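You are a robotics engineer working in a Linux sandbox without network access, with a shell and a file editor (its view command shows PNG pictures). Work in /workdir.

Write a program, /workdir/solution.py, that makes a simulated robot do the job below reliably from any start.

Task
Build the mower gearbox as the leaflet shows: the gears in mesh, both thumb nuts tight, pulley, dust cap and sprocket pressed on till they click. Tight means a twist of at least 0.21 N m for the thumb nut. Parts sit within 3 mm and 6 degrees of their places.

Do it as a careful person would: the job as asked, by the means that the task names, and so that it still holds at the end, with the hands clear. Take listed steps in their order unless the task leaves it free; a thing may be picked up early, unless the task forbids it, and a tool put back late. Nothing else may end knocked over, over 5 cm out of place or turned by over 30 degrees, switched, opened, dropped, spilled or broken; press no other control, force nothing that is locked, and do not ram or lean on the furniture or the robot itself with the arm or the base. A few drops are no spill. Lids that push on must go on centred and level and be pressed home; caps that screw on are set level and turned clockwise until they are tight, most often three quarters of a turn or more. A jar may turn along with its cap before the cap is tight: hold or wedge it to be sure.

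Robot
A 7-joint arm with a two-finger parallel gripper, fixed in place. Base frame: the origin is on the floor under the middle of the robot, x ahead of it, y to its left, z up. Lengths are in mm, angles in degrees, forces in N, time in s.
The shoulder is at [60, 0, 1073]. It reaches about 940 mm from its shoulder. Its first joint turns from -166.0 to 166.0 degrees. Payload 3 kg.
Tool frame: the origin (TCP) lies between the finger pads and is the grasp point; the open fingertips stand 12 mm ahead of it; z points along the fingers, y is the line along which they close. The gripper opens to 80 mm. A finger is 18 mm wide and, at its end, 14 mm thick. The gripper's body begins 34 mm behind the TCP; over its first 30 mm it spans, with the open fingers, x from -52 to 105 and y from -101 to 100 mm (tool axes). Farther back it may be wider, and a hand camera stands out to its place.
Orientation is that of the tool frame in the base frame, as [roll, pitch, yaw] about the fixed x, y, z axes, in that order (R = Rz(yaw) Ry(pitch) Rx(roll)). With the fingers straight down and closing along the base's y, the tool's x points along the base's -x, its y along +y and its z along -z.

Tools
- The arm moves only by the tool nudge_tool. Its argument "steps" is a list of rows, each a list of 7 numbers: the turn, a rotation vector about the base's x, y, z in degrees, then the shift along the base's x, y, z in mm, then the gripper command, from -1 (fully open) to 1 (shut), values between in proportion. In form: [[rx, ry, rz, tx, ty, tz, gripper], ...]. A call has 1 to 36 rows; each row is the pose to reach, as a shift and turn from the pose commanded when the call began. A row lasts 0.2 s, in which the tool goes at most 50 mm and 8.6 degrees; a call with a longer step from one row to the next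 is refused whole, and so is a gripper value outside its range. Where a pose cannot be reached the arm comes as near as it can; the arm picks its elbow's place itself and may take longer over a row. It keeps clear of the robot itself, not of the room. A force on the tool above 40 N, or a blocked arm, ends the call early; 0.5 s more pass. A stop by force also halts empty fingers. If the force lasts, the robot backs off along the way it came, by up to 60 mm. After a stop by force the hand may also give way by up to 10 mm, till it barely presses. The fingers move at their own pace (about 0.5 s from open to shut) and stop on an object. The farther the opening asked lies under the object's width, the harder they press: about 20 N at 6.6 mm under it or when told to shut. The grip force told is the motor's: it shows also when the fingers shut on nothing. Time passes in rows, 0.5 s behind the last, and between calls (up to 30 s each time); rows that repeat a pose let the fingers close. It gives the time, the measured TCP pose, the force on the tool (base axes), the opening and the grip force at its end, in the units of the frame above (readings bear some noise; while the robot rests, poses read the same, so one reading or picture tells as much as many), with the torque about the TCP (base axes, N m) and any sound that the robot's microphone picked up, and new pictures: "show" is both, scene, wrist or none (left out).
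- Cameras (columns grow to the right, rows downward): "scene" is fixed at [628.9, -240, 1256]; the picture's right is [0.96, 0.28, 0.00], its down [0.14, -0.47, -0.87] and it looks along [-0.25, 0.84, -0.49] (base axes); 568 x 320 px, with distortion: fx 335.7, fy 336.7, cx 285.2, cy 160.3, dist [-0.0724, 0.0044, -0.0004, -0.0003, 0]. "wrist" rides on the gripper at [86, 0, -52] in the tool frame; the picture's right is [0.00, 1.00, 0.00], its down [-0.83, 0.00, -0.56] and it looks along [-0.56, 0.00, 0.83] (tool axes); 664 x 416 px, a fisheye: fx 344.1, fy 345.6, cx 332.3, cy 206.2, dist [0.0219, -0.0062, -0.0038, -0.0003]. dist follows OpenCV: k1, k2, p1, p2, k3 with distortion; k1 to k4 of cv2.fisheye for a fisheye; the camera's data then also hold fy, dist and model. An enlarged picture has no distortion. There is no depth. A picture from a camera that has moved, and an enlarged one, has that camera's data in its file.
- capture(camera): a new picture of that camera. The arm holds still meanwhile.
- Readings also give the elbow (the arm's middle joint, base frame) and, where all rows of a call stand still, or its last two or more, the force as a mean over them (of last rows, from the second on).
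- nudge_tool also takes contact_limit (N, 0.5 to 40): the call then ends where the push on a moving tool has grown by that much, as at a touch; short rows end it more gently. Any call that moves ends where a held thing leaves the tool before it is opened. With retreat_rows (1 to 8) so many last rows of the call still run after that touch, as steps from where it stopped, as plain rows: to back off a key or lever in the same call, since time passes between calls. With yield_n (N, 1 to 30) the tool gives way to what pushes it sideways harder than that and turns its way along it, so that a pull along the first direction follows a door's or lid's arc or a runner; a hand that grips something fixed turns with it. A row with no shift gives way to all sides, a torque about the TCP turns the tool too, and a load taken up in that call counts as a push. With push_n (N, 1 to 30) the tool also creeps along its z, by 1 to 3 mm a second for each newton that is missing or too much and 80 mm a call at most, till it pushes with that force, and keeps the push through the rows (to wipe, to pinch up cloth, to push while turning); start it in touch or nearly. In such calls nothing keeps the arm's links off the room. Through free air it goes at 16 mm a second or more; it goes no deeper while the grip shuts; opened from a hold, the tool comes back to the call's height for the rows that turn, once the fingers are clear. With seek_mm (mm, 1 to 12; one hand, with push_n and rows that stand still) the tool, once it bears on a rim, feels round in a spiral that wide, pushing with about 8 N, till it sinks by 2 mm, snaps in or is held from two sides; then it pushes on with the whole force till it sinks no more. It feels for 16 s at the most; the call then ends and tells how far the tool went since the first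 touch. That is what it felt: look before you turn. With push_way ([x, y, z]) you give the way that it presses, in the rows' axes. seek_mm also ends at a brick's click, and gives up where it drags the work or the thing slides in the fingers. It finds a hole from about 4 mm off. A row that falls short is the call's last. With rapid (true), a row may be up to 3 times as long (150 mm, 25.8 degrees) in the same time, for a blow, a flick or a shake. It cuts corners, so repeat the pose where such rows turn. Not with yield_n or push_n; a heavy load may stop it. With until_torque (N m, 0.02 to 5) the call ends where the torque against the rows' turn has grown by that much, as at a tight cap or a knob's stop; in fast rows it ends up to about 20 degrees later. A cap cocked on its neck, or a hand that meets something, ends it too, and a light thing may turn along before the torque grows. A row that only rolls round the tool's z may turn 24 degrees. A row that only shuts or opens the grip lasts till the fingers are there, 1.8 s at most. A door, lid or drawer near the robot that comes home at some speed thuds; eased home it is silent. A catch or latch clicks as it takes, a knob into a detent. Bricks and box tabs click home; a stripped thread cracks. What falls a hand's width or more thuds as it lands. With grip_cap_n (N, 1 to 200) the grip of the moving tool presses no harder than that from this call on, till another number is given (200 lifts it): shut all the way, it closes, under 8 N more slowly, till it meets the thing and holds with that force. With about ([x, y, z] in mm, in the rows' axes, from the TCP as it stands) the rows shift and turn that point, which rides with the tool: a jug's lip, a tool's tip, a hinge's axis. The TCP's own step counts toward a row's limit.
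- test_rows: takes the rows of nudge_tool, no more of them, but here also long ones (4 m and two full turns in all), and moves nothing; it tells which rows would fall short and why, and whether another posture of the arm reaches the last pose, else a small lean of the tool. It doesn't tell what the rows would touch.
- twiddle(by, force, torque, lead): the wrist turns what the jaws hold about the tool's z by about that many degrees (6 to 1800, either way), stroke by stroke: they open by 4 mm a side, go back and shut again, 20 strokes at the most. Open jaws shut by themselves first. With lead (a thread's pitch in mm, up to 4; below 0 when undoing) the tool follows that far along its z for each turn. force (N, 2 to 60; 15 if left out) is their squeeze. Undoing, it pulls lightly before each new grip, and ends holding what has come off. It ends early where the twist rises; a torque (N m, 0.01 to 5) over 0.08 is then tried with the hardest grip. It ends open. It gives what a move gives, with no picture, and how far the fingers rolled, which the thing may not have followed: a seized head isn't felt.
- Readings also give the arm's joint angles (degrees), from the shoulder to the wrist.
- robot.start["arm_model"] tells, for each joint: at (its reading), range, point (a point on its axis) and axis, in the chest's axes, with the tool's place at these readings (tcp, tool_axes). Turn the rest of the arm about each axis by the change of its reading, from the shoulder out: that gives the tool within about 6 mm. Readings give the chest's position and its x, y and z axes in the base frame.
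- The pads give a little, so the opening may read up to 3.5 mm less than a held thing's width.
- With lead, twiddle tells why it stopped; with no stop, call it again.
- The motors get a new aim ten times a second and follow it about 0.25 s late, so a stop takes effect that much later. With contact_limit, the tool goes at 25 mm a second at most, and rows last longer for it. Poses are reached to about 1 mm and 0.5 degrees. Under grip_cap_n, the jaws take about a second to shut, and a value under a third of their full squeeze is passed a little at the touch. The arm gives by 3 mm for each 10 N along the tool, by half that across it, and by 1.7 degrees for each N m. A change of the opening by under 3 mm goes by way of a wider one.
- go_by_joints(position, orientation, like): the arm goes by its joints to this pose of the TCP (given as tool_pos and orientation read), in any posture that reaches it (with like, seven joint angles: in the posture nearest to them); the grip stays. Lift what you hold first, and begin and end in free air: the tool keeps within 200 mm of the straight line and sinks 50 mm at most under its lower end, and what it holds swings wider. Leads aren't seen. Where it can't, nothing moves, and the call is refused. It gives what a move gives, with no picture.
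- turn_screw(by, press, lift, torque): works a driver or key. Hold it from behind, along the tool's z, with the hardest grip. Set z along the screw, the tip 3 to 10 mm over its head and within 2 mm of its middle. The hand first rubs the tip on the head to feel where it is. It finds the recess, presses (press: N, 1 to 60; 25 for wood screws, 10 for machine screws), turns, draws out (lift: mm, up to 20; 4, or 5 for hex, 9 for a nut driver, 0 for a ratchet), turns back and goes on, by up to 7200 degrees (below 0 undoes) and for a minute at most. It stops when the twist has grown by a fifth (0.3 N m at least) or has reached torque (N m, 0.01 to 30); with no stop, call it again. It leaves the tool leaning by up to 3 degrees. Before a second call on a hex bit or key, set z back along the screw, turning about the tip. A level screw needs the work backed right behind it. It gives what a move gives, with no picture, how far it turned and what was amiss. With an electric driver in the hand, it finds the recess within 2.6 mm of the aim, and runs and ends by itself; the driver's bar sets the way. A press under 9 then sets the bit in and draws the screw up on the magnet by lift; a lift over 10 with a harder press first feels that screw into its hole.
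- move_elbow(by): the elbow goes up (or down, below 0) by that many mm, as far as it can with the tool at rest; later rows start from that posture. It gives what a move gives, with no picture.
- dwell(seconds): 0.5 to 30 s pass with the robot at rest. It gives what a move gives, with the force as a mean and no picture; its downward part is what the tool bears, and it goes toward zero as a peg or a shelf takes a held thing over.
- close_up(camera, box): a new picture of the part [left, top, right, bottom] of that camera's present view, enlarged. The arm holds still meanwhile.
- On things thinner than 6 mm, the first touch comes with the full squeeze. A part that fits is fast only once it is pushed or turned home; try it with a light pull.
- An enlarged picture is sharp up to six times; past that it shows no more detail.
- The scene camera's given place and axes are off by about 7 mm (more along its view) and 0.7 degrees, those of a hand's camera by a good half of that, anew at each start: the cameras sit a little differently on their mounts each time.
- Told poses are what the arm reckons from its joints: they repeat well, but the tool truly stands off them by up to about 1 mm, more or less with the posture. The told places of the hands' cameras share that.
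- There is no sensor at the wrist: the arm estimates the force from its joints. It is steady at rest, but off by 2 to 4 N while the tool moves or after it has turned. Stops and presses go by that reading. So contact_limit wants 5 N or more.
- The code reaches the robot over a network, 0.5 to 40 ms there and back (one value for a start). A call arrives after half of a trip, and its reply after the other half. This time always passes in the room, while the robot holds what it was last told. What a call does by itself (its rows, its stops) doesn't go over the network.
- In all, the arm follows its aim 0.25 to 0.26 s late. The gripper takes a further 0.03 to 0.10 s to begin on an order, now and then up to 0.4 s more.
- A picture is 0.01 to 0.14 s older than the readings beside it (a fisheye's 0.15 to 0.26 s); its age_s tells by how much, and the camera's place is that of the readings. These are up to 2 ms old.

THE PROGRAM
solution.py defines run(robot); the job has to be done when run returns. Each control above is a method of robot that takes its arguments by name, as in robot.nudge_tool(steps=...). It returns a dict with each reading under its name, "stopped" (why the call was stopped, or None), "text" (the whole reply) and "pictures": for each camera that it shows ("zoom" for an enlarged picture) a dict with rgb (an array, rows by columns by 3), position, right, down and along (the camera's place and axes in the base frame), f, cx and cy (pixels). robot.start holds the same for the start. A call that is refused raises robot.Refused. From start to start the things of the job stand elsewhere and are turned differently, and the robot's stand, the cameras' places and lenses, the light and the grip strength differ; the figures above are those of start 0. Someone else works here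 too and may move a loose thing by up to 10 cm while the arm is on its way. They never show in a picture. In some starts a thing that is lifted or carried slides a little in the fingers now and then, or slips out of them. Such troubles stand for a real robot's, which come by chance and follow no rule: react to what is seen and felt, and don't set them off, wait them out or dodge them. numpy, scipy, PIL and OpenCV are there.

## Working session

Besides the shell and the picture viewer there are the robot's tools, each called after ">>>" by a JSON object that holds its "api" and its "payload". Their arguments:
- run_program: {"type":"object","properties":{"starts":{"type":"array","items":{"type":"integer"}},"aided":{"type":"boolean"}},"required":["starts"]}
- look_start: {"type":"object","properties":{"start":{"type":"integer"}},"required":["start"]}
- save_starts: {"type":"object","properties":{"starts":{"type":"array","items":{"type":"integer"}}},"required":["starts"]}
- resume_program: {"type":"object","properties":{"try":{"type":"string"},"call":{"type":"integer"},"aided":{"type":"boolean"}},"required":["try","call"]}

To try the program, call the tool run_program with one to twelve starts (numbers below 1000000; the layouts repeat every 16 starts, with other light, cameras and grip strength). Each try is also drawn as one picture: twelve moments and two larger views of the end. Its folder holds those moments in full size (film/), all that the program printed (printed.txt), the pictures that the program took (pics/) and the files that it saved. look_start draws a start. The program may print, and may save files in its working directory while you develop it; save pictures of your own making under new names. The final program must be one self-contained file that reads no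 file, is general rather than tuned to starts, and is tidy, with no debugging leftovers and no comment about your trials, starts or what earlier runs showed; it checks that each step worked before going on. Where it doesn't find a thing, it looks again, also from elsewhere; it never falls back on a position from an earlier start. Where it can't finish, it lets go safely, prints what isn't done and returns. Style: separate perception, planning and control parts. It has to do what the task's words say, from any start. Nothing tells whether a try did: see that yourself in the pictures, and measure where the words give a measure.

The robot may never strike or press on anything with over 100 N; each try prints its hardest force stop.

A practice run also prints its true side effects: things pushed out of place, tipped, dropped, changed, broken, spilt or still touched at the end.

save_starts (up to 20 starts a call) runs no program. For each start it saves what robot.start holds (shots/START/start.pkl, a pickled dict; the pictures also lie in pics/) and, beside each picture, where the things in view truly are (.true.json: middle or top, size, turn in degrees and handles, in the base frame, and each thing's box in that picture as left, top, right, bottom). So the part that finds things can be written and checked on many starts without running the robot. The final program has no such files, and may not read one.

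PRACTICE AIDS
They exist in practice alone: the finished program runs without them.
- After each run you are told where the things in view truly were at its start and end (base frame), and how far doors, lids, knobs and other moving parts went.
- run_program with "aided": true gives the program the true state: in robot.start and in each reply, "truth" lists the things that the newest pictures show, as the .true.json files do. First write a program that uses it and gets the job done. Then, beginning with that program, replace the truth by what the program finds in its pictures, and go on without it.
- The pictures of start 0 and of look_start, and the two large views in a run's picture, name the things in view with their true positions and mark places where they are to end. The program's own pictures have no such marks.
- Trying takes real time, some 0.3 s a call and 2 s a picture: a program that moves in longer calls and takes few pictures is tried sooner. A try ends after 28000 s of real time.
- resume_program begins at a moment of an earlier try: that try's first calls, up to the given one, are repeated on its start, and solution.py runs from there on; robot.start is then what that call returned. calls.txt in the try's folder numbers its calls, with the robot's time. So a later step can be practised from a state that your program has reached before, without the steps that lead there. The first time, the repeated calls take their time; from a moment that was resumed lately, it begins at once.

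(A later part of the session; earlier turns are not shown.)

```bash
cd /workdir; cat src/c3_parts.py; cat src/e5_fitter.py
```

```text
@dataclass(eq=False)
class Part:
    """A part as last seen: its pose, the share of its outline that lay on edges, and that outline's length."""

    kind: Kind
    pose: np.ndarray
    support: float = 1.0
    length: float = 0.0

    @property
    def axis(self):
        return self.pose[:3, 2]

    @property
    def middle(self):
        return carry(self.pose, self.kind.middle)

    @property
    def tilt(self):
        return angle_between(self.axis, UP)

    @property
    def solids(self):
        return [solid.moved(self.pose) for solid in self.kind.solids]

    @property
    def evidence(self):
        return (self.support - 0.3) * np.sqrt(self.length)

    @property
    def plausible(self):
        return self.length > min(5 * self.kind.size, 220) and self.support > 0.2 + 2.8 / np.sqrt(self.length)

    def distance(self, points):
        return self.kind.distance(carry(inverse(self.pose), points))

    def overlaps(self, solids):
        core = carry(self.pose, np.vstack([self.kind.skin, self.kind.middle]))
        return any(solid.distance(core).min() < -4 for solid in solids)


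def axes_round(step, most=np.pi):
    """Directions about `step` apart, up to the angle `most` from the vertical."""
    rings = [(tilt, max(1, round(2 * np.pi * np.sin(tilt) / step)))
             for tilt in np.linspace(0, most, round(most / step) + 1)]
    return np.vstack([level(np.arange(n) * 2 * np.pi / n) * np.sin(tilt) + UP * np.cos(tilt) for tilt, n in rings])


def fit_part(views, kind, pose, reach=2.0, slack=(20, 20, 20, 0.5, 0.5, 0.5), blockers=()):
    """The part whose outline lies best on the edges, from a pose that is off by about `reach`."""
    def fitted(outline, start, reaches):
        return fit_outline(views, outline, start, reaches, kind.middle, slack, blockers)

    pose = fitted(kind.rough, pose, (reach * 1.5, reach, reach))
    if kind.gears:
        phases = pose @ pose_of(turn(np.outer(np.arange(10) * kind.period / 10, UP)))
        shifts = shift_grid(2.5, 0.8, (-1.5, 0, 1.5))
        phases, merit = search_outline(views, kind.fine, phases, shifts, carry(pose, kind.middle), kind.size, 0.9)
        pose = phases[merit.argmax()]
    pose = fitted(kind.fine, pose, (1.5, 1.2, 0.9, 0.7))
    return Part(kind, pose, *edge_support(views, kind.fine, pose, blockers))


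def find_part(views, kind, near, spread, floors, blockers=(), axes=None):
    """The likeliest part of this kind within `spread` of a place, with its lowest point at one of the `floors`."""
    grain, floor = min(0.5 + kind.size / 36, 2.5), np.mean(floors)
    if not kind.round:
        axes = np.tile(UP, (60, 1))
    elif axes is None:
        axes = axes_round(min(4 * grain / kind.size, 15 * DEG), np.pi / 2 if kind.ends_alike else np.pi)
    middles = np.c_[np.tile(near[:2], (len(axes), 1)), floor + kind.depth(axes)]
    poses = kind.posed(middles, axes)
    if not kind.round:
        poses = poses @ pose_of(turn(np.outer(np.arange(60) * 3 * DEG, UP)))
    poses, merit = search_outline(views, kind.rough, poses, shift_grid(spread, grain, floors - floor),
                                  middles.mean(0), kind.size, grain)
    found, least = [], max(0.85 * merit.max(), 0.13)
    while len(found) < 3 and merit.max() > least:
        best = merit.argmax()
        found.append(fit_part(views, kind, poses[best], 1.6 * grain, blockers=blockers))
        merit[angle_between(axes, axes[best]) < 20 * DEG] = -1
    return max(found, key=lambda part: part.evidence, default=None)


def find_held(view, held, tool):
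    """The part in the fingers, with its pose in the tool frame: it may have slid and turned between the pads."""
    kind, pose = held.kind, tool @ held.pose
    middle = carry(pose, kind.middle)
    ray = unit(middle - view.eye)
    poses = np.array([shifted(turned(pose, angle * DEG * tool[:3, 1], tool[:3, 3]), depth * ray)
                      for angle in range(-36, 37, 4) for depth in (-8, -4, 0, 4, 8)])
    shifts = np.outer(np.arange(-14, 14.1, 0.7), np.cross(ray, tool[:3, 1]))
    poses, merit = search_outline([view], kind.rough, poses, shifts, middle, kind.size + 12, 0.4 + kind.size / 50)
    kept, slid = (fit_part([view], kind, start, 1.6, (slack, slack, 1.5, 0.05, 0.05, 0.5))
                  for start, slack in ((pose, 0.5), (poses[merit.argmax()], 3)))
    seen = slid if slid.support > kept.support + 0.04 else kept
    return replace(seen, pose=inverse(tool) @ seen.pose)


def find_on_mate(views, part, seat, travel, blockers):
    """The part as it stands upright over a seat, up to `travel` above it."""
    kind = part.kind
    upright = pose_of(turn(swing(part.axis, UP)) @ part.pose[:3, :3], seat[:3, 3])
    poses = shifted(upright, np.arange(0, travel + 1, 1.5)[:, None] * UP)
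    poses, merit = search_outline(views, kind.rough, poses, shift_grid(0.8, 0.8), carry(poses[len(poses) // 2], kind.middle),
                                  kind.size + travel / 2, 0.5 + kind.size / 50)
    home, higher = (fit_part(views, kind, pose, 1.5, (0.5, 0.5, 1.5, 0.03, 0.03, 0.5), blockers)
                    for pose in (upright, poses[merit.argmax()]))
    return higher if higher.support > home.support + 0.04 else home


def find_mate(view, outline, pose, blockers):
    """How far sideways the thing that a part goes on stands from where it was expected; zero where it is not clear."""
    seen = fit_outline([view], outline, pose, (4, 3, 2, 1.2, 0.8), np.zeros(3), (3, 3, 0.4, 1e-4, 1e-4, 1e-4), blockers)
    support, length = edge_support([view], outline, seen, blockers)
    offset = (seen - pose)[:3, 3] * (1, 1, 0)
    return offset if support > 0.5 and length > 25 and np.linalg.norm(offset) < 5 else np.zeros(3)


class Fitter:
    """Puts the part in the hand on its seat, and makes it fast there."""

    HOME = 4.0          # a part that is this near its seat drops the rest of the way
    TIGHT = 0.3         # N m
    NUT_GRIP = 18.0     # the height over a nut's foot at which it is turned

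    def __init__(self, handler, scout):
        self.handler, self.scout = handler, scout
        self.mover, self.arm, self.scene = handler.mover, handler.arm, handler.scene

    def place(self, seat, stand):
        """Puts the held part on its mate and lets it go; gives the part as it should stand then."""
        for spiral in (3, 4, 6):
            goal = self._line_up(seat, stand)
            self.arm.clicked = False
            if self._insert(seat, goal, spiral):
                break
            self.handler.rise(seat.entry + 12 - seat.z - self._gap(goal))
            self.handler.check_hold()
        else:
            raise Trouble("the part does not go on")
        part = replace(self.mover.held, pose=self.arm.pose @ self.mover.held.pose)
        if seat.kind is NUT:
            self.arm.twiddle(360, self.TIGHT)
        self.handler.let_go(max(stand.opening, self.arm.opening), 45)
        return part

    def _line_up(self, seat, stand):
        """Holds the part over its mate and looks at both; gives the tool's pose with the part on its seat."""
        arm, scene, kind = self.arm, self.scene, seat.kind
        self.handler.go(shifted(stand.pose, UP * (seat.entry - seat.z + 20)), stand.angles)
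        view = self.mover.snap(carry(arm.pose, self.mover.held.pose[:3, 3]), min(kind.height + 25, 80) if kind.round else 200)
        self.handler.check_hold()
        held = find_held(view, self.mover.held, arm.pose)
        log('held',held.middle-self.mover.held.middle,held.axis-self.mover.held.axis,round(held.support,2),round(held.length))
        if held.support < 0.4:
            raise Trouble("the part's place in the fingers is not clear")
        turned_by = angle_between(arm.pose[:3, :3] @ held.axis, UP)
        self.mover.held = held
        if turned_by > (4 if kind is NUT else 25) * DEG:
            raise Trouble("the part has turned in the fingers")
        blockers = [*replace(held, pose=arm.pose @ held.pose).solids, *scene.blockers()]
        foot = scene.place(seat.x, 0, seat.z)[:3, 3] + (find_mate(view, *seat.mate(scene), blockers) if kind.round else 0)
        log('mate',carry(inverse(scene.bench),foot)-(seat.x,0,seat.z))
        goal = seating_pose(scene, seat, arm.pose, held, foot)
        if not Terrain(scene).room(shifted(goal, self.HOME * UP)[None], self.mover.hand, 1)[0]:
            raise Trouble("the hand has no room at the seat with this hold")
        return goal

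    def _gap(self, goal):
        return (self.arm.pose - goal)[2, 3]

    def _insert(self, seat, goal, spiral):
        """Pushes the part onto its mate, feeling for the way where it bears on a rim; True where it went on."""
        arm, depth = self.arm, seat.entry - seat.z
        arm.move(shifted(goal, UP * (depth + 12)), shifted(goal, UP * (depth + 3)), stride=5, rest=1)
        arm.press(8, rest=int(depth / 3) + 8)
        log('gap',self._gap(goal).round(1))
        if seat.kind is NUT:
            return not arm.press(8, rest=10, seek_mm=spiral) and self._gap(goal) < depth + 1.5
        enough = depth - 3 if seat.kind in PRESS_ONS else self.HOME
        for _ in range(3):
            self.handler.check_hold()
            gap = self._gap(goal)
            if gap < enough:
                break
            if seat.kind in SHAFTS and gap < depth - 1.5:
                self._wiggle(carry(arm.pose, self.mover.held.pose[:3, 3]))
            if self._gap(goal) > enough:
                arm.press(10, rest=15, seek_mm=spiral)
            log('gap',self._gap(goal).round(1))
            if self._gap(goal) > gap - 1.5:
                break
        if self._gap(goal) >= enough:
            return False
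        for force in (14, 20) if seat.kind in PRESS_ONS else ():
            if not arm.clicked:
                arm.press(force, rest=12)
        return True

    def _wiggle(self, foot):
        """Turns a shaft to and fro under a light push, so that its teeth find the gaps of the next gear."""
        angles = np.r_[np.arange(1, 9), np.arange(7, -9, -1), np.arange(-7, 1)] * 1.2 * DEG
        self.arm.press(6, *(turned(self.arm.aim, angle * UP, foot) for angle in angles))

    def secure(self, seat, part):
        """Sees that a part that was let go on its mate is home and fast, and notes it as fitted."""
        part = self._inspect(seat, part)
        if seat.kind is NUT:
            part = self._tighten(seat, part)
        elif seat.kind in PRESS_ONS and not self.arm.clicked:
            part = self._press_home(seat, part)
        if seat.gap_of(self.scene, part) > 2.5:
            self.scene.loose.append(part)
            raise Trouble("the part is not home")
        pose = self.scene.place(seat.x, 0, seat.z)
        spin = heading_of(part.pose[:3, 0]) - heading_of(pose[:3, 0]) if part.kind.gears else 0
        self.scene.fitted.append(replace(part, pose=pose @ pose_of(turn(spin * UP))))

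    def _inspect(self, seat, part):
        """The part as it stands on its mate, from where the hand is and, in doubt, from two more sides."""
        scene, kind = self.scene, seat.kind
        views, seen = [self.mover.snap(part.middle, kind.size + 25)], None
        for more in (False, True):
            views += self.scout.near_views(part.middle, kind.size + 25) if more else []
            seen = find_on_mate(views, part, scene.place(seat.x, 0, seat.z), seat.entry - seat.z, scene.blockers())
            gap = seat.gap_of(scene, seen)
            log('seated',carry(inverse(scene.bench),seen.pose[:3,3])-(seat.x,0,seat.z),round(seen.tilt/DEG,1),round(seen.support,2),round(seen.length))
            if seen.support > 0.45 and gap < (np.inf if more or kind is NUT else 2.5):
                return seen
        self.handler.lost_near = part.middle
        raise Trouble("the part did not stay on its seat")

    def _stand_over(self, seat, height, width):
        """Takes the hand over a seat with the fingers down and this far apart; gives its pose at a height there."""
        planner = TransferPlanner(self.mover.kinematics, self.scene, None, self.scene.place(seat.x, 0, seat.z))
        stand = planner.reach_down(height, width)
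        if stand is None:
            raise Trouble("the hand has no room at the seat")
        self.handler.go(shifted(stand.pose, 55 * UP), stand.angles)
        self.arm.move(opening=width, rest=2)
        return stand.pose

    def _tighten(self, seat, nut):
        """Screws a nut that stands on its stud down till it is tight."""
        for _ in range(6):
            gap = seat.gap_of(self.scene, nut)
            pose = self._stand_over(seat, self.NUT_GRIP, 2 * NUT.radius + 12)
            self.arm.move(shifted(pose, UP * max(gap, 0)), stride=10, contact_limit=self.handler.TOUCH)
            stopped = self.arm.twiddle(1800 if gap > 3 else 1080, self.TIGHT)
            self.handler.rise(45)
            nut = self._inspect(seat, nut)
            if stopped and seat.gap_of(self.scene, nut) < 2.5:
                return nut
        self.scene.loose.append(nut)
        raise Trouble("the nut does not come tight")

    def _press_home(self, seat, part):
        """Presses a part down its shaft with the shut fingertips till it clicks."""
        arm = self.arm
        pose = self._stand_over(seat, part.kind.height + FINGER_REACH + 2, 0)
        arm.move(shifted(pose, UP * (max(seat.gap_of(self.scene, part), 0) + 4)), stride=10, contact_limit=self.handler.TOUCH)
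        for force in (12, 22, 30):
            if not arm.clicked:
                arm.press(force, rest=15)
        self.handler.rise(55)
        arm.move(opening=FULL_OPENING, rest=2)
        return self._inspect(seat, part)
```

```bash
cd /workdir; cat src/a_math.py src/b_models.py
```

```text
"""Builds the mower gearbox of the leaflet.

The file has five parts: geometry, the models of the parts, perception, planning
and control. Lengths are in mm, forces in N and angles in radians unless a name
or a call of the robot says degrees. A pose is a 4 x 4 matrix.
"""
import itertools
from dataclasses import dataclass, field, replace
from functools import lru_cache

import cv2
import numpy as np
from scipy import ndimage, optimize
from scipy.spatial.transform import Rotation

cv2.setNumThreads(1)

# =============================================================================
# Geometry
# =============================================================================

DEG = np.pi / 180
EX, EY, UP = np.eye(3)


def unit(v):
    v = np.asarray(v, float)
    return v / np.maximum(np.linalg.norm(v, axis=-1, keepdims=True), 1e-12)


def turn(vector):
    """The rotation matrix of a rotation vector (or of many)."""
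    return Rotation.from_rotvec(vector).as_matrix()


def turn_vector(matrix):
    return Rotation.from_matrix(matrix).as_rotvec()


def pose_of(rotation=np.eye(3), position=(0, 0, 0)):
    """A pose (or many) from rotation and position."""
    rotation, position = np.asarray(rotation, float), np.asarray(position, float)
    pose = np.zeros(np.broadcast_shapes(rotation.shape[:-2], position.shape[:-1]) + (4, 4))
    pose[..., :3, :3], pose[..., :3, 3], pose[..., 3, 3] = rotation, position, 1
    return pose


def inverse(pose):
    return np.linalg.inv(pose)


def carry(pose, points):
    """Points given in a pose's frame, in the frame that the pose is given in."""
    points = np.asarray(points, float)
    if points.ndim == 1:
        return pose[..., :3, :3] @ points + pose[..., :3, 3]
    return points @ np.swapaxes(pose[..., :3, :3], -1, -2) + pose[..., None, :3, 3]


def shifted(pose, by):
    return pose_of(pose[..., :3, :3], pose[..., :3, 3] + by)


def turned(pose, vector, about):
    """The pose turned by a rotation vector about a point."""
    rotation = turn(vector)
    return pose_of(rotation, about - rotation @ about) @ pose


def swing(a, b):
    """The shortest rotation vector that takes direction a to direction b."""
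    normal = np.cross(a, b)
    if np.linalg.norm(normal) < 1e-9:
        normal = np.cross(a, EX if abs(a[0]) < 0.9 else EY)
    return unit(normal) * angle_between(a, b)


def angle_between(a, b):
    return np.arccos(np.clip(np.sum(unit(a) * unit(b), axis=-1), -1, 1))


def wrapped(angle, period=2 * np.pi):
    return (angle + period / 2) % period - period / 2


def heading_of(vector):
    return np.arctan2(vector[..., 1], vector[..., 0])


def level(heading):
    """The horizontal unit vector of a heading."""
    return np.stack([np.cos(heading), np.sin(heading), np.zeros_like(heading)], axis=-1)


def tool_rotation(heading, lean=0.0):
    """Fingers down with the camera toward `heading`; a positive lean lifts the camera."""
    return turn(np.multiply.outer(heading, UP)) @ np.diag([1.0, -1, -1]) @ turn(np.multiply.outer(lean, EY))


@dataclass
class Solid:
    """A box, or with `round` a cylinder along z, about the middle of its pose."""

    pose: np.ndarray
    half: np.ndarray
    round: bool = False

    @classmethod
    def box(cls, x, y, z):
        spans = np.array([x, y, z], float)
        return cls(pose_of(position=spans.mean(1)), np.ptp(spans, axis=1) / 2)

    @classmethod
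    def cylinder(cls, radius, z, at=(0, 0)):
        return cls(pose_of(position=[*at, np.mean(z)]), np.array([radius, radius, np.ptp(z) / 2]), True)

    def moved(self, pose):
        return Solid(pose @ self.pose, self.half, self.round)

    def crossing(self, points, directions):
        """How far along each ray it enters and leaves; entry lies past exit at a miss."""
        rotation = self.pose[:3, :3]
        p, d = (points - self.pose[:3, 3]) @ rotation, directions @ rotation + 1e-9
        near, far = (-np.sign(d) * self.half - p) / d, (np.sign(d) * self.half - p) / d
        if not self.round:
            return (np.maximum(np.maximum(near[..., 0], near[..., 1]), near[..., 2]),
                    np.minimum(np.minimum(far[..., 0], far[..., 1]), far[..., 2]))
        a = d[..., 0] ** 2 + d[..., 1] ** 2
        b = (p[..., 0] * d[..., 0] + p[..., 1] * d[..., 1]) / a
        square = b * b - (p[..., 0] ** 2 + p[..., 1] ** 2 - self.half[0] ** 2) / a
        root = np.sign(square) * np.sqrt(np.abs(square))
        return np.maximum(near[..., 2], -b - root), np.minimum(far[..., 2], -b + root)

    def distance(self, points):
        """Signed distance of points from its surface."""
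        p = (points - self.pose[:3, 3]) @ self.pose[:3, :3]
        if self.round:
            over = np.stack([np.hypot(p[..., 0], p[..., 1]), np.abs(p[..., 2])], -1) - self.half[1:]
        else:
            over = np.abs(p) - self.half
        return np.linalg.norm(np.maximum(over, 0), axis=-1) + np.minimum(over.max(-1), 0)

    def skin(self, pitch):
        """Points on its surface, about `pitch` apart."""
        x, y, z = (np.linspace(-h, h, int(np.ceil(2 * h / pitch)) + 1) for h in self.half)
        if self.round:
            rings = [(self.half[0], h) for h in z]
            rings += [(r, h) for r in np.arange(0.1, self.half[0], pitch) for h in (z[0], z[-1])]
            points = np.vstack([np.c_[circle(r, pitch), np.full(len(circle(r, pitch)), h)] for r, h in rings])
        else:
            points = np.stack(np.meshgrid(x, y, z), -1).reshape(-1, 3)
            points = points[np.isclose(np.abs(points), self.half).any(1)]
        return carry(self.pose, points)


def circle(radius, pitch):
    """Points round a circle, anticlockwise."""
    angles = np.linspace(0, 2 * np.pi, 4 * int(np.ceil(np.pi * radius / pitch / 2)), endpoint=False)
    return radius * level(angles)[:, :2]


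def rounded_rectangle(half_x, half_y, radius):
    corners = [(1, 1), (-1, 1), (-1, -1), (1, -1)]
    arcs = [radius * level(np.linspace(0, np.pi / 2, 7) + k * np.pi / 2)[:, :2]
            + np.multiply(corner, (half_x - radius, half_y - radius)) for k, corner in enumerate(corners)]
    return np.vstack(arcs)


def hidden(points, eye, solids, depth=1.6):
    """Which points have more than `depth` of a solid between themselves and the eye."""
    directions = unit(eye - points)
    result = np.zeros(directions.shape[:-1], bool)
    for solid in solids:
        enter, leave = solid.crossing(points, directions)
        result |= leave - np.maximum(enter, 0) > depth
    return result


class Outline:
    """The edges by which a thing shows in a picture, as points about `pitch` apart."""

    def __init__(self, solids, pitch):
        self.solids, self.pitch = solids, pitch
        self.creases = np.zeros((0, 4, 3))       # place, direction, the two faces' normals
        self.walls = np.zeros((0, 5))            # centre x and y, radius, height, side

    def add_loop(self, polygon, z, normals=((1, 0), (0, 1))):
        """A closed crease round an anticlockwise polygon; its faces' normals are (outward, up)."""
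        closed = np.vstack([polygon, polygon[:1]])
        run = np.r_[0, np.cumsum(np.linalg.norm(np.diff(closed, axis=0), axis=1))]
        count = max(8, int(run[-1] / self.pitch))
        at = (np.arange(count) + 0.5) * run[-1] / count
        places = np.c_[np.interp(at, run, closed[:, 0]), np.interp(at, run, closed[:, 1]), np.full(count, z)]
        along = unit(np.c_[np.diff(closed, axis=0), np.zeros(len(polygon))])[np.searchsorted(run, at) - 1]
        faces = [out * np.cross(along, UP) + up * UP for out, up in normals]
        self.creases = np.concatenate([self.creases, np.stack([places, along, *faces], 1)])

    def add_knurl(self, radius, z):
        """Teeth in no particular phase: edges that run outward on both faces and upward round the rim."""
        ring = circle(radius, self.pitch * 1.5)
        out = unit(np.c_[ring, np.zeros(len(ring))])
        up = np.broadcast_to(UP, out.shape)
        for height, along, face in ((z[0], out, -up), (z[1], out, up), (np.mean(z), up, out)):
            self.creases = np.concatenate([self.creases, np.stack([radius * out + height * up, along, face, face], 1)])

    def add_turned(self, profile, chamfers, at=(0, 0), skip=()):
        """A turned body from its corners (radius, height, chamfer), from the foot up the outside."""
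        corners = []
        for before, (r, z, cut), after in zip(profile[-1:] + profile[:-1], profile, profile[1:] + profile[:1]):
            ways = [unit(np.subtract(other[:2], (r, z))) for other in (before, after)]
            corners += [(r, z) + cut * way for way in ways] if cut and chamfers else [np.array([r, z], float)]
        for before, corner, after in zip(corners[-1:] + corners[:-1], corners, corners[1:] + corners[:1]):
            if corner[0] == 0 or corner[0] in skip:
                continue
            ways = [unit(corner - before), unit(after - corner)]
            self.add_loop(circle(corner[0], 0.3) + at, corner[1], [(way[1], -way[0]) for way in ways])
            if ways[1][1] > 0.999 and after[1] - corner[1] > 3:
                count = int(np.ceil((after[1] - corner[1]) / self.pitch))
                heights = corner[1] + (np.arange(count) + 0.5) * (after[1] - corner[1]) / count
                self.walls = np.vstack([self.walls] + [(*at, corner[0], z, side) for z in heights for side in (-1, 1)])

    def seen_from(self, eyes):
        """For each eye (in the thing's frame): the points, their directions and which are in sight."""
        eyes = eyes[:, None]
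        places, along, one, other = np.moveaxis(self.creases, 1, 0)
        toward = eyes - places
        facing = np.maximum((toward * one).sum(-1), (toward * other).sum(-1)) > 0
        centres = np.c_[self.walls[:, :2], self.walls[:, 3]]
        offset = eyes - centres
        ratio = self.walls[:, 2] / np.maximum(np.hypot(offset[..., 0], offset[..., 1]), 1e-6)
        flanks = centres + self.walls[:, 2:3] * level(heading_of(offset) + self.walls[:, 4] * np.arccos(ratio.clip(0, 1)))
        points = np.concatenate([np.broadcast_to(places, toward.shape), flanks], 1)
        directions = np.vstack([along, np.tile(UP, (len(centres), 1))])
        in_sight = np.concatenate([facing, ratio < 0.5], 1) & ~hidden(points, eyes, self.solids)
        return points, directions, in_sight


# =============================================================================
# Models: the hand, the work place and the parts
# =============================================================================

CAMERA_PLACE = np.array([86.0, 0, -52])
CAMERA_SLANT = 34 * DEG
CAMERA_POSE = pose_of(turn(-CAMERA_SLANT * EY) @ turn(np.pi / 2 * UP), CAMERA_PLACE)
VIEW_RISE = 7.5 * DEG       # a target this far over the picture's middle keeps clear of the fingers
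FULL_OPENING = 80.0
FINGER_REACH = 12.0
WRIST_BACK = 207.0

HAND_BODY = [
    Solid.box((-22, 22), (-103, 103), (-60, -34)),
    Solid.box((-32, 32), (-104, 104), (-112, -60)),
    Solid.box((-53, -25), (-17, 17), (-86, -42)),
    Solid(pose_of(turn(-CAMERA_SLANT * EY), (94, 0, -63)), np.array([15.0, 16, 13])),
    Solid.cylinder(48, (-250, -112)),
]
ROBOT_COLUMN = Solid.cylinder(120, (0, 1100), (50, 0))


def finger_solids(opening):
    steps = [(14, 9.5, (-5, FINGER_REACH)), (20, 10, (-14, -5)), (27, 11, (-34, -14))]
    return [Solid.box((-wide, wide), sorted([side * opening / 2, side * (opening / 2 + thick)]), z)
            for side in (-1, 1) for thick, wide, z in steps]


# The bench frame: its origin is on the board under the middle of the gearbox's base,
# x runs from the BELT end to the CHAIN end and y away from the bridge plate's rests.
TABLE_Z = -14.0
TABLE_EDGE_Y = -255.0
BOARD = Solid.box((-360, 360), (-205, 105), (TABLE_Z, 0))
BASE_TOP = 22.0
STUD_TOP = 82.0
SHAFT_TOP = 98.0
THREAD_PITCH = 1.5
BORE_XS = (-45.0, 0.0, 45.0)
STUD_XS = (-100.0, 100.0)
BRIDGE_REST = np.array([0.0, -150, 12])
BASE_SOLIDS = [Solid.box((-128, 128), (-41, 41), (0, 8)), Solid.box((-118, 118), (-22, 22), (8, BASE_TOP))] + [
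    Solid.cylinder(5, (BASE_TOP, STUD_TOP), (x, 0)) for x in STUD_XS]
FIXTURES = [BOARD, *BASE_SOLIDS, Solid.box((-96, 96), (-51, 51), (0, 7)), Solid.box((-138, 138), (-24, 24), (0, 7))]
FIXTURES += [Solid.box((x - 15, x + 15), (-100, -70), (0, 4)) for x in range(-140, 141, 56)]
FIXTURES += [Solid.box((x - 4, x + 4), (-172, -128), (0, 12)) for x in (-72, 72)]
FIXTURES += [Solid.box((x - 16, x + 16), (y - 16, y + 16), (0, 13)) for x, y in ((-200, 30), (-280, 10), (-245, -90))]


def base_outline(pitch):
    outline = Outline(BASE_SOLIDS, pitch)
    outline.add_loop(rounded_rectangle(128, 41, 14), 8)
    outline.add_loop(rounded_rectangle(118, 22, 12), BASE_TOP)
    outline.pitch = pitch / 2
    for x in BORE_XS:
        outline.add_loop(circle(9.25, 0.3) + (x, 0), BASE_TOP, ((0, 1), (0, 1)))
    for x in STUD_XS:
        outline.add_turned([(0, BASE_TOP, 0), (5, BASE_TOP, 0), (5, STUD_TOP, 1), (0, STUD_TOP, 0)], True, (x, 0))
    return outline


def peg_outline(radius, length):
    """A round peg, from the middle of its top."""
    outline = Outline([Solid.cylinder(radius, (-length, 0))], 0.8)
    outline.add_turned([(0, -length, 0), (radius, -length, 0), (radius, 0, radius / 5), (0, 0, 0)], True)
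    outline.creases = outline.creases[outline.creases[:, 0, 2] > -length]
    return outline


def bore_outline(radius):
    outline = Outline([], 0.8)
    outline.add_loop(circle(radius, 0.3), 0, ((0, 1), (0, 1)))
    return outline


BASE_ROUGH, BASE_FINE = base_outline(4.0), base_outline(2.5)
BORE, STUD, SHAFT_END = bore_outline(9.25), peg_outline(5, 10), peg_outline(6, 16)


@dataclass
class Gear:
    """A ring of teeth; `flank` is half a tooth as (radius, half its width) from root to tip."""

    teeth: int
    flank: list
    z: tuple
    phase: float = 0.0

    @property
    def period(self):
        return 2 * np.pi / self.teeth

    def polygon(self):
        radius, half = np.array(self.flank, float).T
        radii, angles = np.r_[radius, radius[::-1]], np.r_[-half / radius, (half / radius)[::-1]]
        return np.vstack([radii[:, None] * level(angles + self.phase + k * self.period)[:, :2] for k in range(self.teeth)])


@dataclass(eq=False)
class Kind:
    """A kind of part. Its z points up as it sits in the gearbox, from its foot.

    `grips` are the bands by which it may be held: (width, lowest z, highest z).
    """

    name: str
    colour: str
    solids: list
    rough: Outline
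    fine: Outline
    grips: list
    gears: list = ()
    ends_alike: bool = False

    def __post_init__(self):
        self.round = self.solids[0].round
        self.weight_z = np.average([s.pose[2, 3] for s in self.solids], weights=[s.half.prod() for s in self.solids])
        self.rims = np.array([(s.half[0], s.pose[2, 3] + side * s.half[2]) for s in self.solids for side in (-1, 1)])
        self.radius, self.height = self.rims.max(0)
        self.middle = UP * self.height / 2
        self.size = np.hypot(self.radius, self.height / 2)
        self.period = max((gear.period for gear in self.gears), default=0.0)
        self.skin = np.vstack([solid.skin(4.0) for solid in self.solids])

    def distance(self, points):
        return np.min([solid.distance(points) for solid in self.solids], axis=0)

    def depth(self, axes):
        """How far its lowest point lies under its middle when its axis points these ways."""
        rise = np.asarray(axes)[..., 2:].clip(-1, 1)
        return (self.rims[:, 0] * np.sqrt(1 - rise ** 2) - (self.rims[:, 1] - self.height / 2) * rise).max(-1)

    def posed(self, middles, axes):
        """Its pose (or many) from the place of its middle and its axis."""
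        rotation = turn(level(heading_of(axes) + np.pi / 2) * angle_between(UP, axes)[..., None])
        return pose_of(rotation, middles - axes * self.height / 2)


def turned_kind(name, colour, profile, grips, gears=(), ends_alike=False):
    cores = [Solid.cylinder(min(r0, r1), (z0, z1)) for (r0, z0, _), (r1, z1, _) in zip(profile, profile[1:]) if z1 > z0]
    pitch = 2.8 if gears else 1.8
    rough, fine = Outline(cores, pitch), Outline(cores, pitch * 0.6)
    roots = [gear.flank[0][0] for gear in gears]
    rough.add_turned(profile, False, skip=roots)
    fine.add_turned(profile, True, skip=roots)
    for gear in gears:
        rough.add_knurl(gear.flank[2][0], gear.z)
        fine.add_loop(gear.polygon(), gear.z[0], ((0, -1), (0, -1)))
        fine.add_loop(gear.polygon(), gear.z[1], ((0, 1), (0, 1)))
    wheels = [Solid.cylinder(gear.flank[-1][0], gear.z) for gear in gears]
    return Kind(name, colour, cores + wheels, rough, fine, grips, gears, ends_alike)


def bridge_kind():
    solids = [Solid.box((-115, 115), (-20, 20), (0, 10))]
    rough, fine = Outline(solids, 4.0), Outline(solids, 2.0)
    for outline in (rough, fine):
        outline.add_loop(rounded_rectangle(115, 20, 14), 10)
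        outline.pitch /= 2
        for x, radius in [(x, 9.25) for x in BORE_XS] + [(x, 5.6) for x in STUD_XS]:
            outline.add_loop(circle(radius, 0.3) + (x, 0), 10, ((0, 1), (0, 1)))
    return Kind("bridge plate", "green", solids, rough, fine, grips=[(40, 0, 10)])


def shaft_profile(*body):
    return [(0, 0, 0), (6, 0, 1.2), (6, 15, 0), (9, 15, 0.8), *body, (9, 46.5, 0.8), (6, 46.5, 0), (6, 84, 1.3), (0, 84, 0)]


SMALL_FLANK = [(11.9, 1.3), (14.0, 1.7), (15.5, 1.4), (17.4, 0.5)]
LARGE_FLANK = [(26.9, 1.9), (28.5, 1.9), (30.0, 1.55), (32.3, 0.6)]
SPROCKET_FLANK = [(19.6, 5.1), (20.0, 3.6), (21.2, 2.3), (23.0, 1.7), (25.2, 1.9)]

BUSH = turned_kind("bush", "brass", [(6.25, 0, 0.8), (9, 0, 0.8), (9, 10, 0), (13, 10, 0.5), (13, 18, 0.8), (6.25, 18, 0.8)],
            grips=[(26, 10, 18), (18, 0, 10)])
PILLAR = turned_kind("pillar", "grey", [(5.5, 0, 0.8), (10, 0, 0.8), (10, 40, 0.8), (5.5, 40, 0.8)],
              grips=[(20, 0, 40)], ends_alike=True)
NUT = turned_kind("thumb nut", "grey", [(5.4, 0, 0.8), (9, 0, 0.6), (9, 7, 0), (14, 7, 1), (14, 20, 1), (5.4, 20, 0.9)],
           grips=[(28, 7, 20)])
CAP = turned_kind("dust cap", "red", [(0, 16, 0), (6.2, 16, 0), (6.2, 0, 0.8), (10, 0, 0.6), (10, 20, 1), (0, 20, 0)],
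           grips=[(20, 0, 20)])
PULLEY = turned_kind("pulley", "yellow",
              [(0, 16, 0), (6.2, 16, 0), (6.2, 0, 0.8), (12, 0, 0), (12, 2, 0), (25, 2, 0.5), (25, 4.5, 0), (17, 9, 0),
               (17, 11, 0), (25, 15.5, 0), (25, 18, 0.3), (12, 18, 0), (12, 20, 0.8), (0, 20, 0)], grips=[(50, 2, 18)])
SPROCKET = turned_kind("sprocket", "grey",
                [(0, 16, 0), (6.2, 16, 0), (6.2, 0, 0.8), (12, 0, 0.6), (12, 9, 0), (19.6, 9, 0), (19.6, 17, 0),
                 (12, 17, 0), (12, 20, 0.8), (0, 20, 0)], grips=[(50, 9, 17)], gears=[Gear(12, SPROCKET_FLANK, (9, 17))])
PINION = turned_kind("pinion shaft", "grey",
              shaft_profile((9, 17, 0), (11.9, 17, 0), (11.9, 29, 0), (9, 29, 0)),
              grips=[(12, 47, 84)], gears=[Gear(12, SMALL_FLANK, (17, 29))])
DOUBLE = turned_kind("double gear shaft", "grey",
              shaft_profile((9, 17, 0), (26.9, 17, 0), (26.9, 29.6, 0), (11.9, 29.6, 0), (11.9, 43.2, 0), (9, 43.2, 0)),
              grips=[(12, 47, 84)],
              gears=[Gear(24, LARGE_FLANK, (17, 29.6), 7.5 * DEG), Gear(12, SMALL_FLANK, (29.6, 43.2))])
LARGE = turned_kind("large gear shaft", "grey",
             shaft_profile((9, 31, 0), (26.9, 31, 0), (26.9, 43.8, 0), (9, 43.8, 0)),
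             grips=[(12, 47, 84)], gears=[Gear(24, LARGE_FLANK, (31, 43.8))])
BRIDGE = bridge_kind()

STOCK = {BRIDGE: 1, BUSH: 6, PINION: 1, DOUBLE: 1, LARGE: 1, PILLAR: 2, NUT: 2, PULLEY: 1, CAP: 1, SPROCKET: 1}
SHAFTS = (PINION, DOUBLE, LARGE)
PRESS_ONS = (PULLEY, CAP, SPROCKET)

# The leaflet, from the middle of its foot; it is taken a little steeper than it stands.
LEAFLET_WIDTH = 420.0
LEAFLET = Solid.box((-LEAFLET_WIDTH / 2 - 4, LEAFLET_WIDTH / 2 + 4), (-3, 130), (0, 305)).moved(pose_of(turn(-22 * DEG * EX)))
WORK_AREA = ((-520, 520), (TABLE_EDGE_Y - 10, 260))
FENCES = [Solid.box((-900, 900), (340, 900), (TABLE_Z, 300))] + [
    Solid.box(sorted((side * 640, side * 1200)), (TABLE_EDGE_Y, 900), (TABLE_Z, 300)) for side in (-1, 1)]
```

```bash
cd /workdir; cat src/e1_arm.py src/e2_mover.py src/e3_scout.py src/e4_handler.py src/f_builder.py
```

```text
# =============================================================================
# Control
# =============================================================================

class Arm:
    """The robot's calls, in terms of poses of the tool."""

    ROWS = 36
    ROW_TURN = 8 * DEG
    GIVE = 0.35     # mm for each newton of push

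    def __init__(self, robot):
        self.robot, self.reading = robot, robot.start
        self.aim, self.opening, self.clicked = self.pose, FULL_OPENING, False

    @property
    def pose(self):
        rotation = Rotation.from_euler("xyz", self.reading["orientation"], degrees=True)
        return pose_of(rotation.as_matrix(), self.reading["tool_pos"])

    @property
    def angles(self):
        return np.radians(self.reading["joint angles"])

    @property
    def width(self):
        return self.reading["grip_width"]

    def move(self, *poses, opening=None, stride=30.0, rest=0, **options):
        """Goes through the poses in straight lines, then stands for `rest` rows; False where it was stopped."""
        self.opening = self.opening if opening is None else min(opening, FULL_OPENING)
        path = []
        for start, end in zip((self.aim, *poses), poses):
            vector, shift = turn_vector(end[:3, :3] @ start[:3, :3].T), end[:3, 3] - start[:3, 3]
            count = int(np.ceil(max(np.linalg.norm(shift) / stride, np.linalg.norm(vector) / self.ROW_TURN, 1)))
            path += [pose_of(turn(k / count * vector) @ start[:3, :3], start[:3, 3] + k / count * shift)
                     for k in range(1, count + 1)]
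        path += [path[-1] if path else self.aim] * rest
        return all(self._rows(path[k:k + self.ROWS], options) for k in range(0, len(path), self.ROWS))

    def _rows(self, path, options):
        rows = [[*np.degrees(turn_vector(pose[:3, :3] @ self.aim[:3, :3].T)), *(pose[:3, 3] - self.aim[:3, 3]),
                 1 - 2 * self.opening / FULL_OPENING] for pose in path]
        self.reading = self.robot.nudge_tool(steps=np.round(rows, 4).tolist(), **options)
        self.clicked |= any(word in str(self.reading.get("heard")) for word in ("snap", "click"))
        whole = not self.reading["stopped"] and np.linalg.norm((self.pose - path[-1])[:2, 3]) < 10
        self.aim = path[-1] if whole else self.pose
        if whole and "push_n" in options:
            self.aim = shifted(self.aim, UP * ((self.pose - self.aim)[2, 3] - self.GIVE * options["push_n"]))
        return whole

    def press(self, force, *poses, rest=0, **options):
        """Creeps down till it pushes with this force, and keeps the push through the poses and `rest` rows."""
        return self.move(*poses, rest=min(rest, self.ROWS), push_n=force, push_way=[0, 0, -1], **options)

    def twiddle(self, degrees, torque):
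        """Screws on what is between the jaws; True where the twist ended it."""
        self.reading = self.robot.twiddle(by=degrees, force=15, torque=torque, lead=THREAD_PITCH * np.sign(degrees))
        self.aim, self.opening = self.pose, self.width
        return bool(self.reading["stopped"])

    def swing_to(self, pose, angles):
        """Goes by the joints to a pose in free air; False where it does not get there."""
        orientation = Rotation.from_matrix(pose[:3, :3]).as_euler("xyz", degrees=True)
        try:
            self.reading = self.robot.go_by_joints(position=pose[:3, 3].tolist(), orientation=orientation.tolist(),
                                                   like=np.degrees(angles).tolist())
        except self.robot.Refused:
            return False
        arrived = not self.reading["stopped"] and np.linalg.norm((self.pose - pose)[:3, 3]) < 8
        self.aim = pose if arrived else self.pose
        return arrived

    def settle(self):
        """Lets the arm come to rest in free air, and takes its pose as the aim if the two have drifted apart."""
        self.reading = self.robot.dwell(seconds=0.5)
        if np.linalg.norm((self.pose - self.aim)[:3, 3]) > 1.5 or not np.allclose(self.pose[:3, :3], self.aim[:3, :3], atol=0.012):
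            self.aim = self.pose

    def picture(self, camera, box):
        return self.robot.close_up(camera=camera, box=[int(round(edge)) for edge in box])["pictures"]["zoom"]


class Trouble(Exception):
    """A step did not work."""


class Mover:
    """Takes the hand safely from place to place, and takes pictures with it."""

    def __init__(self, robot):
        self.arm = Arm(robot)
        self.kinematics = Kinematics(robot.start)
        picture = robot.start["pictures"]["wrist"]
        self.focal, self.centre = picture["f"], np.array([picture["cx"], picture["cy"]])
        self.size = np.array(picture["rgb"].shape[1::-1])
        self.mount = np.eye(4)
        self.held = None        # the part in the fingers, with its pose in the tool frame

    @property
    def hand(self):
        return hand_points(round(self.arm.width))

    @property
    def body(self):
        """Points on the hand and on the part that it holds."""
        return np.vstack([self.hand, carry(self.held.pose, self.held.kind.skin)]) if self.held else self.hand

    def travel(self, terrain, goal, angles):
        """Goes to a pose over the things on the table; False where there is no way."""
        arm = self.arm
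        if self._is_hop(terrain, goal, angles):
            return arm.move(goal)
        route = plan_route(self.kinematics, terrain, arm.aim, arm.angles, goal, angles, self.body, 60 if self.held else 120)
        if route is None:
            return False
        rise, arrival, arrival_angles = route
        return ((np.allclose(rise, arm.aim, atol=1) or arm.move(rise)) and arm.swing_to(arrival, arrival_angles)
                and (np.allclose(arrival, goal, atol=0.01) or arm.move(goal)))

    def _is_hop(self, terrain, goal, angles):
        start = self.arm.aim
        if np.abs(angles - self.arm.angles).max() > 25 * DEG or not np.allclose(start[:3, :3], goal[:3, :3], atol=0.05):
            return False
        line = shifted(start, np.linspace(0, 1, 12)[:, None] * (goal[:3, 3] - start[:3, 3]))
        return bool((terrain.headroom(carry(line, self.body), 3) > 10).all())

    def snap(self, target, radius):
        """A view from where the hand stands, enlarged to show `radius` round the target."""
        self.arm.settle()
        ray = carry(inverse(self.arm.pose @ CAMERA_POSE), target)
        middle = self.focal * angle_between(ray, UP) * unit(ray[:2]) + self.centre
        half = int(np.clip(self.focal * np.arctan(radius / np.linalg.norm(ray)), 40, self.size[1] / 2))
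        middle = np.clip(np.round(middle), half, self.size - half)
        picture = self.arm.picture("wrist", [*(middle - half), *(middle + half)])
        view = View.of(picture, [solid.moved(self.arm.pose) for solid in finger_solids(self.arm.width)])
        view.camera = view.camera @ self.mount
        return view

    def look(self, terrain, target, heading, slant, distance, radius, unlike=None):
        """A view of the target from about the wanted side, or None where the arm cannot get one."""
        for pose, angles in plan_looks(self.kinematics, terrain, target, heading, slant, distance, self.body, unlike):
            if self.travel(terrain, pose, angles):
                return self.snap(target, radius)
        return None


class Scout:
    """Looks round and keeps the scene up to date."""

    def __init__(self, mover):
        self.mover = mover
        self.scene, self.palette, self.belt_side = None, None, -1.0

    def look(self, terrain, place, heading, slant, distance, radius, unlike=None):
        """As `Mover.look`, with the heading in the bench frame and the angles in degrees; a list of up to one view."""
        heading = heading * DEG + heading_of(self.scene.bench[:3, 0])
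        view = self.mover.look(terrain, place, heading, slant * DEG, distance, radius, unlike)
        return [] if view is None else [view]

    def explore(self):
        """Finds the bench, calibrates the hand camera on the gearbox's base and finds the parts."""
        views = self._find_base()
        views += self._sweep()
        bores = carry(self.scene.bench, [(x, 0, BASE_TOP) for x in BORE_XS])
        self._calibrate([view for view in views if view.shows(bores).all()], views, 5)
        scene = self.scene
        self.palette = Palette(views, scene.bench)
        self.belt_side = belt_end(views, scene.bench, self.palette)
        scene.leaflet = find_leaflet(views, scene.bench, self.palette)
        self._take_stock(views, 8)

    def _find_base(self):
        arm = self.mover.arm
        wide = [View.of(arm.picture(camera, [0, 0, *picture["rgb"].shape[1::-1]]))
                for camera, picture in arm.robot.start["pictures"].items()]
        for attempt in range(3):
            self.scene = Scene(find_bench(wide, (700, 760, 820))[0])
            self.scene.leaflet = self.scene.place(0, 150, TABLE_Z)
            views = []
            for sides, spread in (([(-90, 12, 340), (-50, 35, 330), (-130, 35, 330)], 60),
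                                  ([(-170, 26, 205), (-90, 26, 205), (-10, 26, 205)], 8)):
                terrain, middle = Terrain(self.scene), carry(self.scene.bench, BASE_TOP * UP)
                views += [view for side in sides for view in self.look(terrain, middle, *side, 150)]
                if len(views) < 2 or self._calibrate(views, views, spread) < 0.45:
                    break
            else:
                return views
            wide += views
        raise Trouble("the gearbox's base was not found")

    def _calibrate(self, base_views, views, spread):
        """Corrects the camera's mount and the bench frame where the base is clearly seen; tells how clearly."""
        change, bench = calibrate(base_views, self.scene.bench, spread)
        corrected = [replace(view, camera=view.camera @ change) for view in base_views]
        support = edge_support(corrected, BASE_FINE, bench)[0]
        if support >= 0.45:
            self.mover.mount, self.scene.bench = self.mover.mount @ change, bench
            for view in views:
                view.camera = view.camera @ change
        return support

    def _sweep(self, heading=-90, slant=12):
        terrain, xs = Terrain(self.scene), (-360, -180, 0, 180, 360)
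        places = [(x, y, 0) for y, way in ((-190, 1), (-40, -1), (110, 1)) for x in xs[::way]]
        return [view for place in carry(self.scene.bench, places)
                for view in self.look(terrain, place, heading, slant, 340, 175)]

    def search(self, kind, near=None):
        """Looks for what is missing, round a place and then all over, till no part of this kind is missing."""
        if near is not None and kind in self.scene.missing():
            terrain = Terrain(self.scene)
            self._take_stock([view for side in (-160, -90, -20)
                              for view in self.look(terrain, near, side, 18, 320, 170)], 3, near)
        for heading in (-140, -40):
            if kind in self.scene.missing():
                self._take_stock(self._sweep(heading, 20), 10)

    def _take_stock(self, views, close_looks, near=None):
        """Adds the missing parts that the views show, with a close look at doubtful ones and at unexplained colours."""
        scene = self.scene
        spots = [(colour, place) for colour, place
                 in colour_spots(views, scene, self.palette, {kind.colour for kind in scene.missing()})
                 if near is None or np.linalg.norm((place - near)[:2]) < 170]
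        found = find_loose_parts(views, scene, self.palette, spots)
        scene.loose += found
        looked = [part.middle for part in found]
        for part in found:
            if part.support < 0.66:
                self.locate(part)
        for colour, place in spots:
            kinds = [kind for kind in STOCK if kind.colour == colour and kind in scene.missing()]
            fresh = all(np.linalg.norm((place - other)[:2]) > 18 for other in looked)
            if kinds and close_looks and fresh and all(part.distance(place) > 8 for part in scene.loose):
                close_looks -= 1
                looked.append(place)
                near_views = self.near_views(place, max(kind.size for kind in kinds) + 35)
                scene.loose += filter(None, [near_views and recognise(near_views, scene, self.palette, kinds, place)])

    def near_views(self, place, radius):
        """Up to two near views of a place, from different sides."""
        terrain = Terrain(self.scene)
        views = self.look(terrain, place, -135, 26, 130 + radius, radius)
        return views + self.look(terrain, place, -45, 26, 130 + radius, radius, views[0].eye if views else None)

    def locate(self, part):
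        """Looks closely at a loose part and notes what lies there; gives the views if it is such a part."""
        scene, kind = self.scene, part.kind
        views = self.near_views(part.middle, kind.size + 35)
        scene.loose.remove(part)
        if not views:
            return []
        seen = fit_part(views, kind, part.pose, 2.5, blockers=scene.screens(part.middle))
        rivals = [seen] if seen.plausible and self.palette.likeness(views, seen) > 0.2 else []
        if not rivals or seen.support < 0.72:
            kinds = [other for other in STOCK if other.colour == kind.colour and other in scene.missing()]
            rivals += filter(None, [recognise(views, scene, self.palette, kinds, part.middle)])
        if not rivals:
            return []
        seen = max(rivals, key=lambda rival: rival.evidence)
        part.kind, part.pose, part.support, part.length = seen.kind, seen.pose, seen.support, seen.length
        scene.loose.append(part)
        return views if part.kind is kind else []


class Handler:
    """Takes parts, carries them and lets them go."""

    TOUCH = 9.0
    PAD_GIVE = 1.0

    def __init__(self, mover, scene):
        self.mover, self.arm, self.scene = mover, mover.arm, scene
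        self.origin = None          # the stand in which the held part was taken, and the part as it lay
        self.lost_near = None

    def go(self, pose, angles):
        """Travels to a pose, in the posture nearest to these joint angles."""
        angles, reached = self.mover.kinematics.solve(pose[None], angles)
        arrived = reached[0] and self.mover.travel(Terrain(self.scene), pose, angles[0])
        self.check_hold()
        if not arrived:
            raise Trouble("the arm found no way")

    def check_hold(self):
        if self.mover.held and self.arm.width < 6:
            self.lost_near = carry(self.arm.pose, self.mover.held.middle)
            self.lost_near[2] = self.scene.floor_under(self.lost_near)
            self.mover.held = None
            raise Trouble("the part slipped out of the fingers")

    def rise(self, height):
        self.arm.move(shifted(self.arm.aim, height * approach_of(self.arm.aim)), stride=15)

    def take(self, part, transfer, views):
        """Grips a loose part, after a last look at it from over the grasp, and lifts it."""
        arm, pick, kind = self.arm, transfer.pick, part.kind
        height = max(carry(part.pose, kind.skin)[:, 2].max() - pick.pose[2, 3], 0) + 35
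        self.go(shifted(pick.pose, height * approach_of(pick.pose)), pick.angles)
        arm.move(opening=pick.opening, rest=2)
        goal = shifted(pick.pose, self._last_look(part, views))
        if not arm.move(goal, stride=10, contact_limit=self.TOUCH):
            if np.linalg.norm((arm.pose - goal)[:3, 3]) > 3:
                self.rise(height)
                raise Trouble("the fingers met something")
            self.rise(1)
        arm.move(opening=0, rest=1)
        if abs(arm.width + self.PAD_GIVE - transfer.grasp.width) > 3.5:
            self.let_go(pick.opening, height)
            raise Trouble("the fingers did not close on the part")
        self.scene.loose.remove(part)
        miss = carry(inverse(arm.pose), goal[:3, 3]) * (1, 0, 1)
        self.mover.held, self.origin = Part(kind, shifted(inverse(transfer.grasp.pose), miss)), (pick, part)
        self.rise(height)
        self.check_hold()

    def _last_look(self, part, views):
        """How far the part lies from where it was seen before."""
        view, screens = self.mover.snap(part.middle, part.kind.size + 12), self.scene.screens(part.middle, part)
        seen = fit_part([view], part.kind, part.pose, 1.5, (1, 1, 1, 0.01, 0.01, 0.05), screens)
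        if seen.support < 0.55 * part.support or np.linalg.norm(seen.middle - part.middle) > 4:
            raise Trouble("the part is no longer where it was")
        return fit_part([*views, view], part.kind, part.pose, 1.5, blockers=screens).middle - part.middle

    def let_go(self, opening, height):
        self.arm.move(opening=opening, rest=1)
        self.mover.held = None
        self.rise(height)

    def set_down(self, place, resting):
        """Lowers the held part onto a free spot till it touches, and lets it go."""
        arm = self.arm
        self.go(shifted(place.pose, 30 * UP), place.angles)
        if arm.move(shifted(place.pose, 8 * UP), stride=5, contact_limit=self.TOUCH):
            arm.move(shifted(place.pose, -10 * UP), stride=2, contact_limit=6)
        self.check_hold()
        self.rise(0.8)
        self.scene.loose.append(resting)
        self.let_go(place.opening, resting.kind.height + 25)

    def put_back(self):
        """Puts the held part back where it was taken."""
        pick, part = self.origin
        held = self.mover.held
        axis = part.axis * np.sign(part.axis @ pick.pose[:3, :3] @ held.axis)
        pose = stood_on(pick.pose, held, part.middle - axis * held.kind.height / 2, axis)
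        free = Terrain(self.scene).room(shifted(pose, 2 * UP)[None], hand_points(pick.opening), 1)[0]
        self.set_down(replace(pick, pose=pose) if free else pick, part)


class Builder:
    """Works through the leaflet, and tries each step again till it has worked."""

    TRIES = 14

    def __init__(self, robot):
        self.mover = Mover(robot)
        self.scout = Scout(self.mover)
        self.scene = self.handler = self.fitter = None
        self.to_do = leaflet_order(-1)

    def prepare(self):
        self.scout.explore()
        self.scene, self.to_do = self.scout.scene, leaflet_order(self.scout.belt_side)
        self.handler = Handler(self.mover, self.scene)
        self.fitter = Fitter(self.handler, self.scout)

    def fill_next_seat(self):
        seat, reason = self.to_do[0], "it kept needing another hold"
        for _ in range(self.TRIES):
            try:
                if self.mover.held:
                    self.handler.put_back()
                if self._advance(seat):
                    self.to_do.pop(0)
                    return
            except Trouble as trouble:
                reason = trouble
                log('TROUBLE',trouble)
        raise Trouble(f"the {seat} could not be fitted: {reason}")

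    def _planner(self, part, seat):
        return TransferPlanner(self.mover.kinematics, self.scene, part, self.scene.place(seat.x, 0, seat.z))

    def _advance(self, seat):
        """Brings a part one transfer nearer to the seat; True once it is fitted."""
        if self.handler.lost_near is not None:
            self.scout.search(seat.kind, self.handler.lost_near)
            self.handler.lost_near = None
        part, aside = self._choose(seat)
        place, kind = part.middle, part.kind
        views = self.scout.locate(part)
        log('locate',part.kind.name,carry(inverse(self.scene.bench),part.middle).round(),part.middle-place,round(part.support,2),round(part.tilt/DEG),len(views))
        if not views:
            self.scout.search(kind, place)
            return False
        if not aside and seat.gap_of(self.scene, part) < (np.inf if kind in (NUT, *PRESS_ONS) else 2.5):
            self.scene.loose.remove(part)
            self.mover.arm.clicked = False
            self.fitter.secure(seat, part)
            return True
        transfer = self._planner(part, seat).staged(part, 0) if aside else self._planner(part, seat).plan()
        if transfer is None:
            raise Trouble("there is no way to take the part")
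        log('transfer',round(transfer.grasp.lean/DEG),transfer.grasp.width,transfer.grasp.pose[:3,3],round(transfer.pick.cost,1),round(transfer.place.cost,1),transfer.resting and round(transfer.resting.tilt/DEG))
        self.handler.take(part, transfer, views)
        if transfer.resting:
            self.handler.set_down(transfer.place, transfer.resting)
            return False
        self.fitter.secure(seat, self.fitter.place(seat, transfer.place))
        return True

    def _choose(self, seat):
        """The part to take next, and whether it is only in the way of the one that is wanted."""
        scene = self.scene
        if all(part.kind is not seat.kind for part in scene.loose):
            self.scout.search(seat.kind)
        parts = [part for part in scene.loose if part.kind is seat.kind]
        if not parts:
            raise Trouble("no such part was found")
        foot = scene.place(seat.x, 0, seat.z)[:3, 3]
        for part in parts:
            if part.distance(foot) < 40:
                return part, False
        planners = {part: self._planner(part, seat) for part in parts}
        direct = {part: planners[part].direct(part) for part in parts}
        for part in sorted(parts, key=lambda part: direct[part].cost if direct[part] else 50 + part.tilt):
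            if direct[part] or planners[part].plan():
                return part, False
        nearness = {other: min(other.distance(place) for place in [foot] + [part.middle for part in parts])
                    for other in scene.loose if other not in parts}
        for other in sorted(nearness, key=nearness.get)[:4]:
            if self._planner(other, seat).staged(other, 0):
                return other, True
        return parts[0], False

    def withdraw(self):
        """Lets go of anything still held, and takes the hand clear."""
        arm = self.mover.arm
        if self.mover.held:
            try:
                self.handler.put_back()
            except Trouble:
                arm.move(shifted(arm.aim, -300 * UP), stride=5, contact_limit=8)
                self.handler.let_go(arm.width + 10, 40)
        arm.move(shifted(arm.aim, 100 * UP))


def run(robot):
    builder = Builder(robot)
    try:
        builder.prepare()
        while builder.to_do:
            builder.fill_next_seat()
        print("The gearbox is built.")
    except (Trouble, robot.Refused) as trouble:
        print(f"Stopped: {trouble}. Not done: {'; '.join(map(str, builder.to_do))}.")
    finally:
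        builder.withdraw()
```

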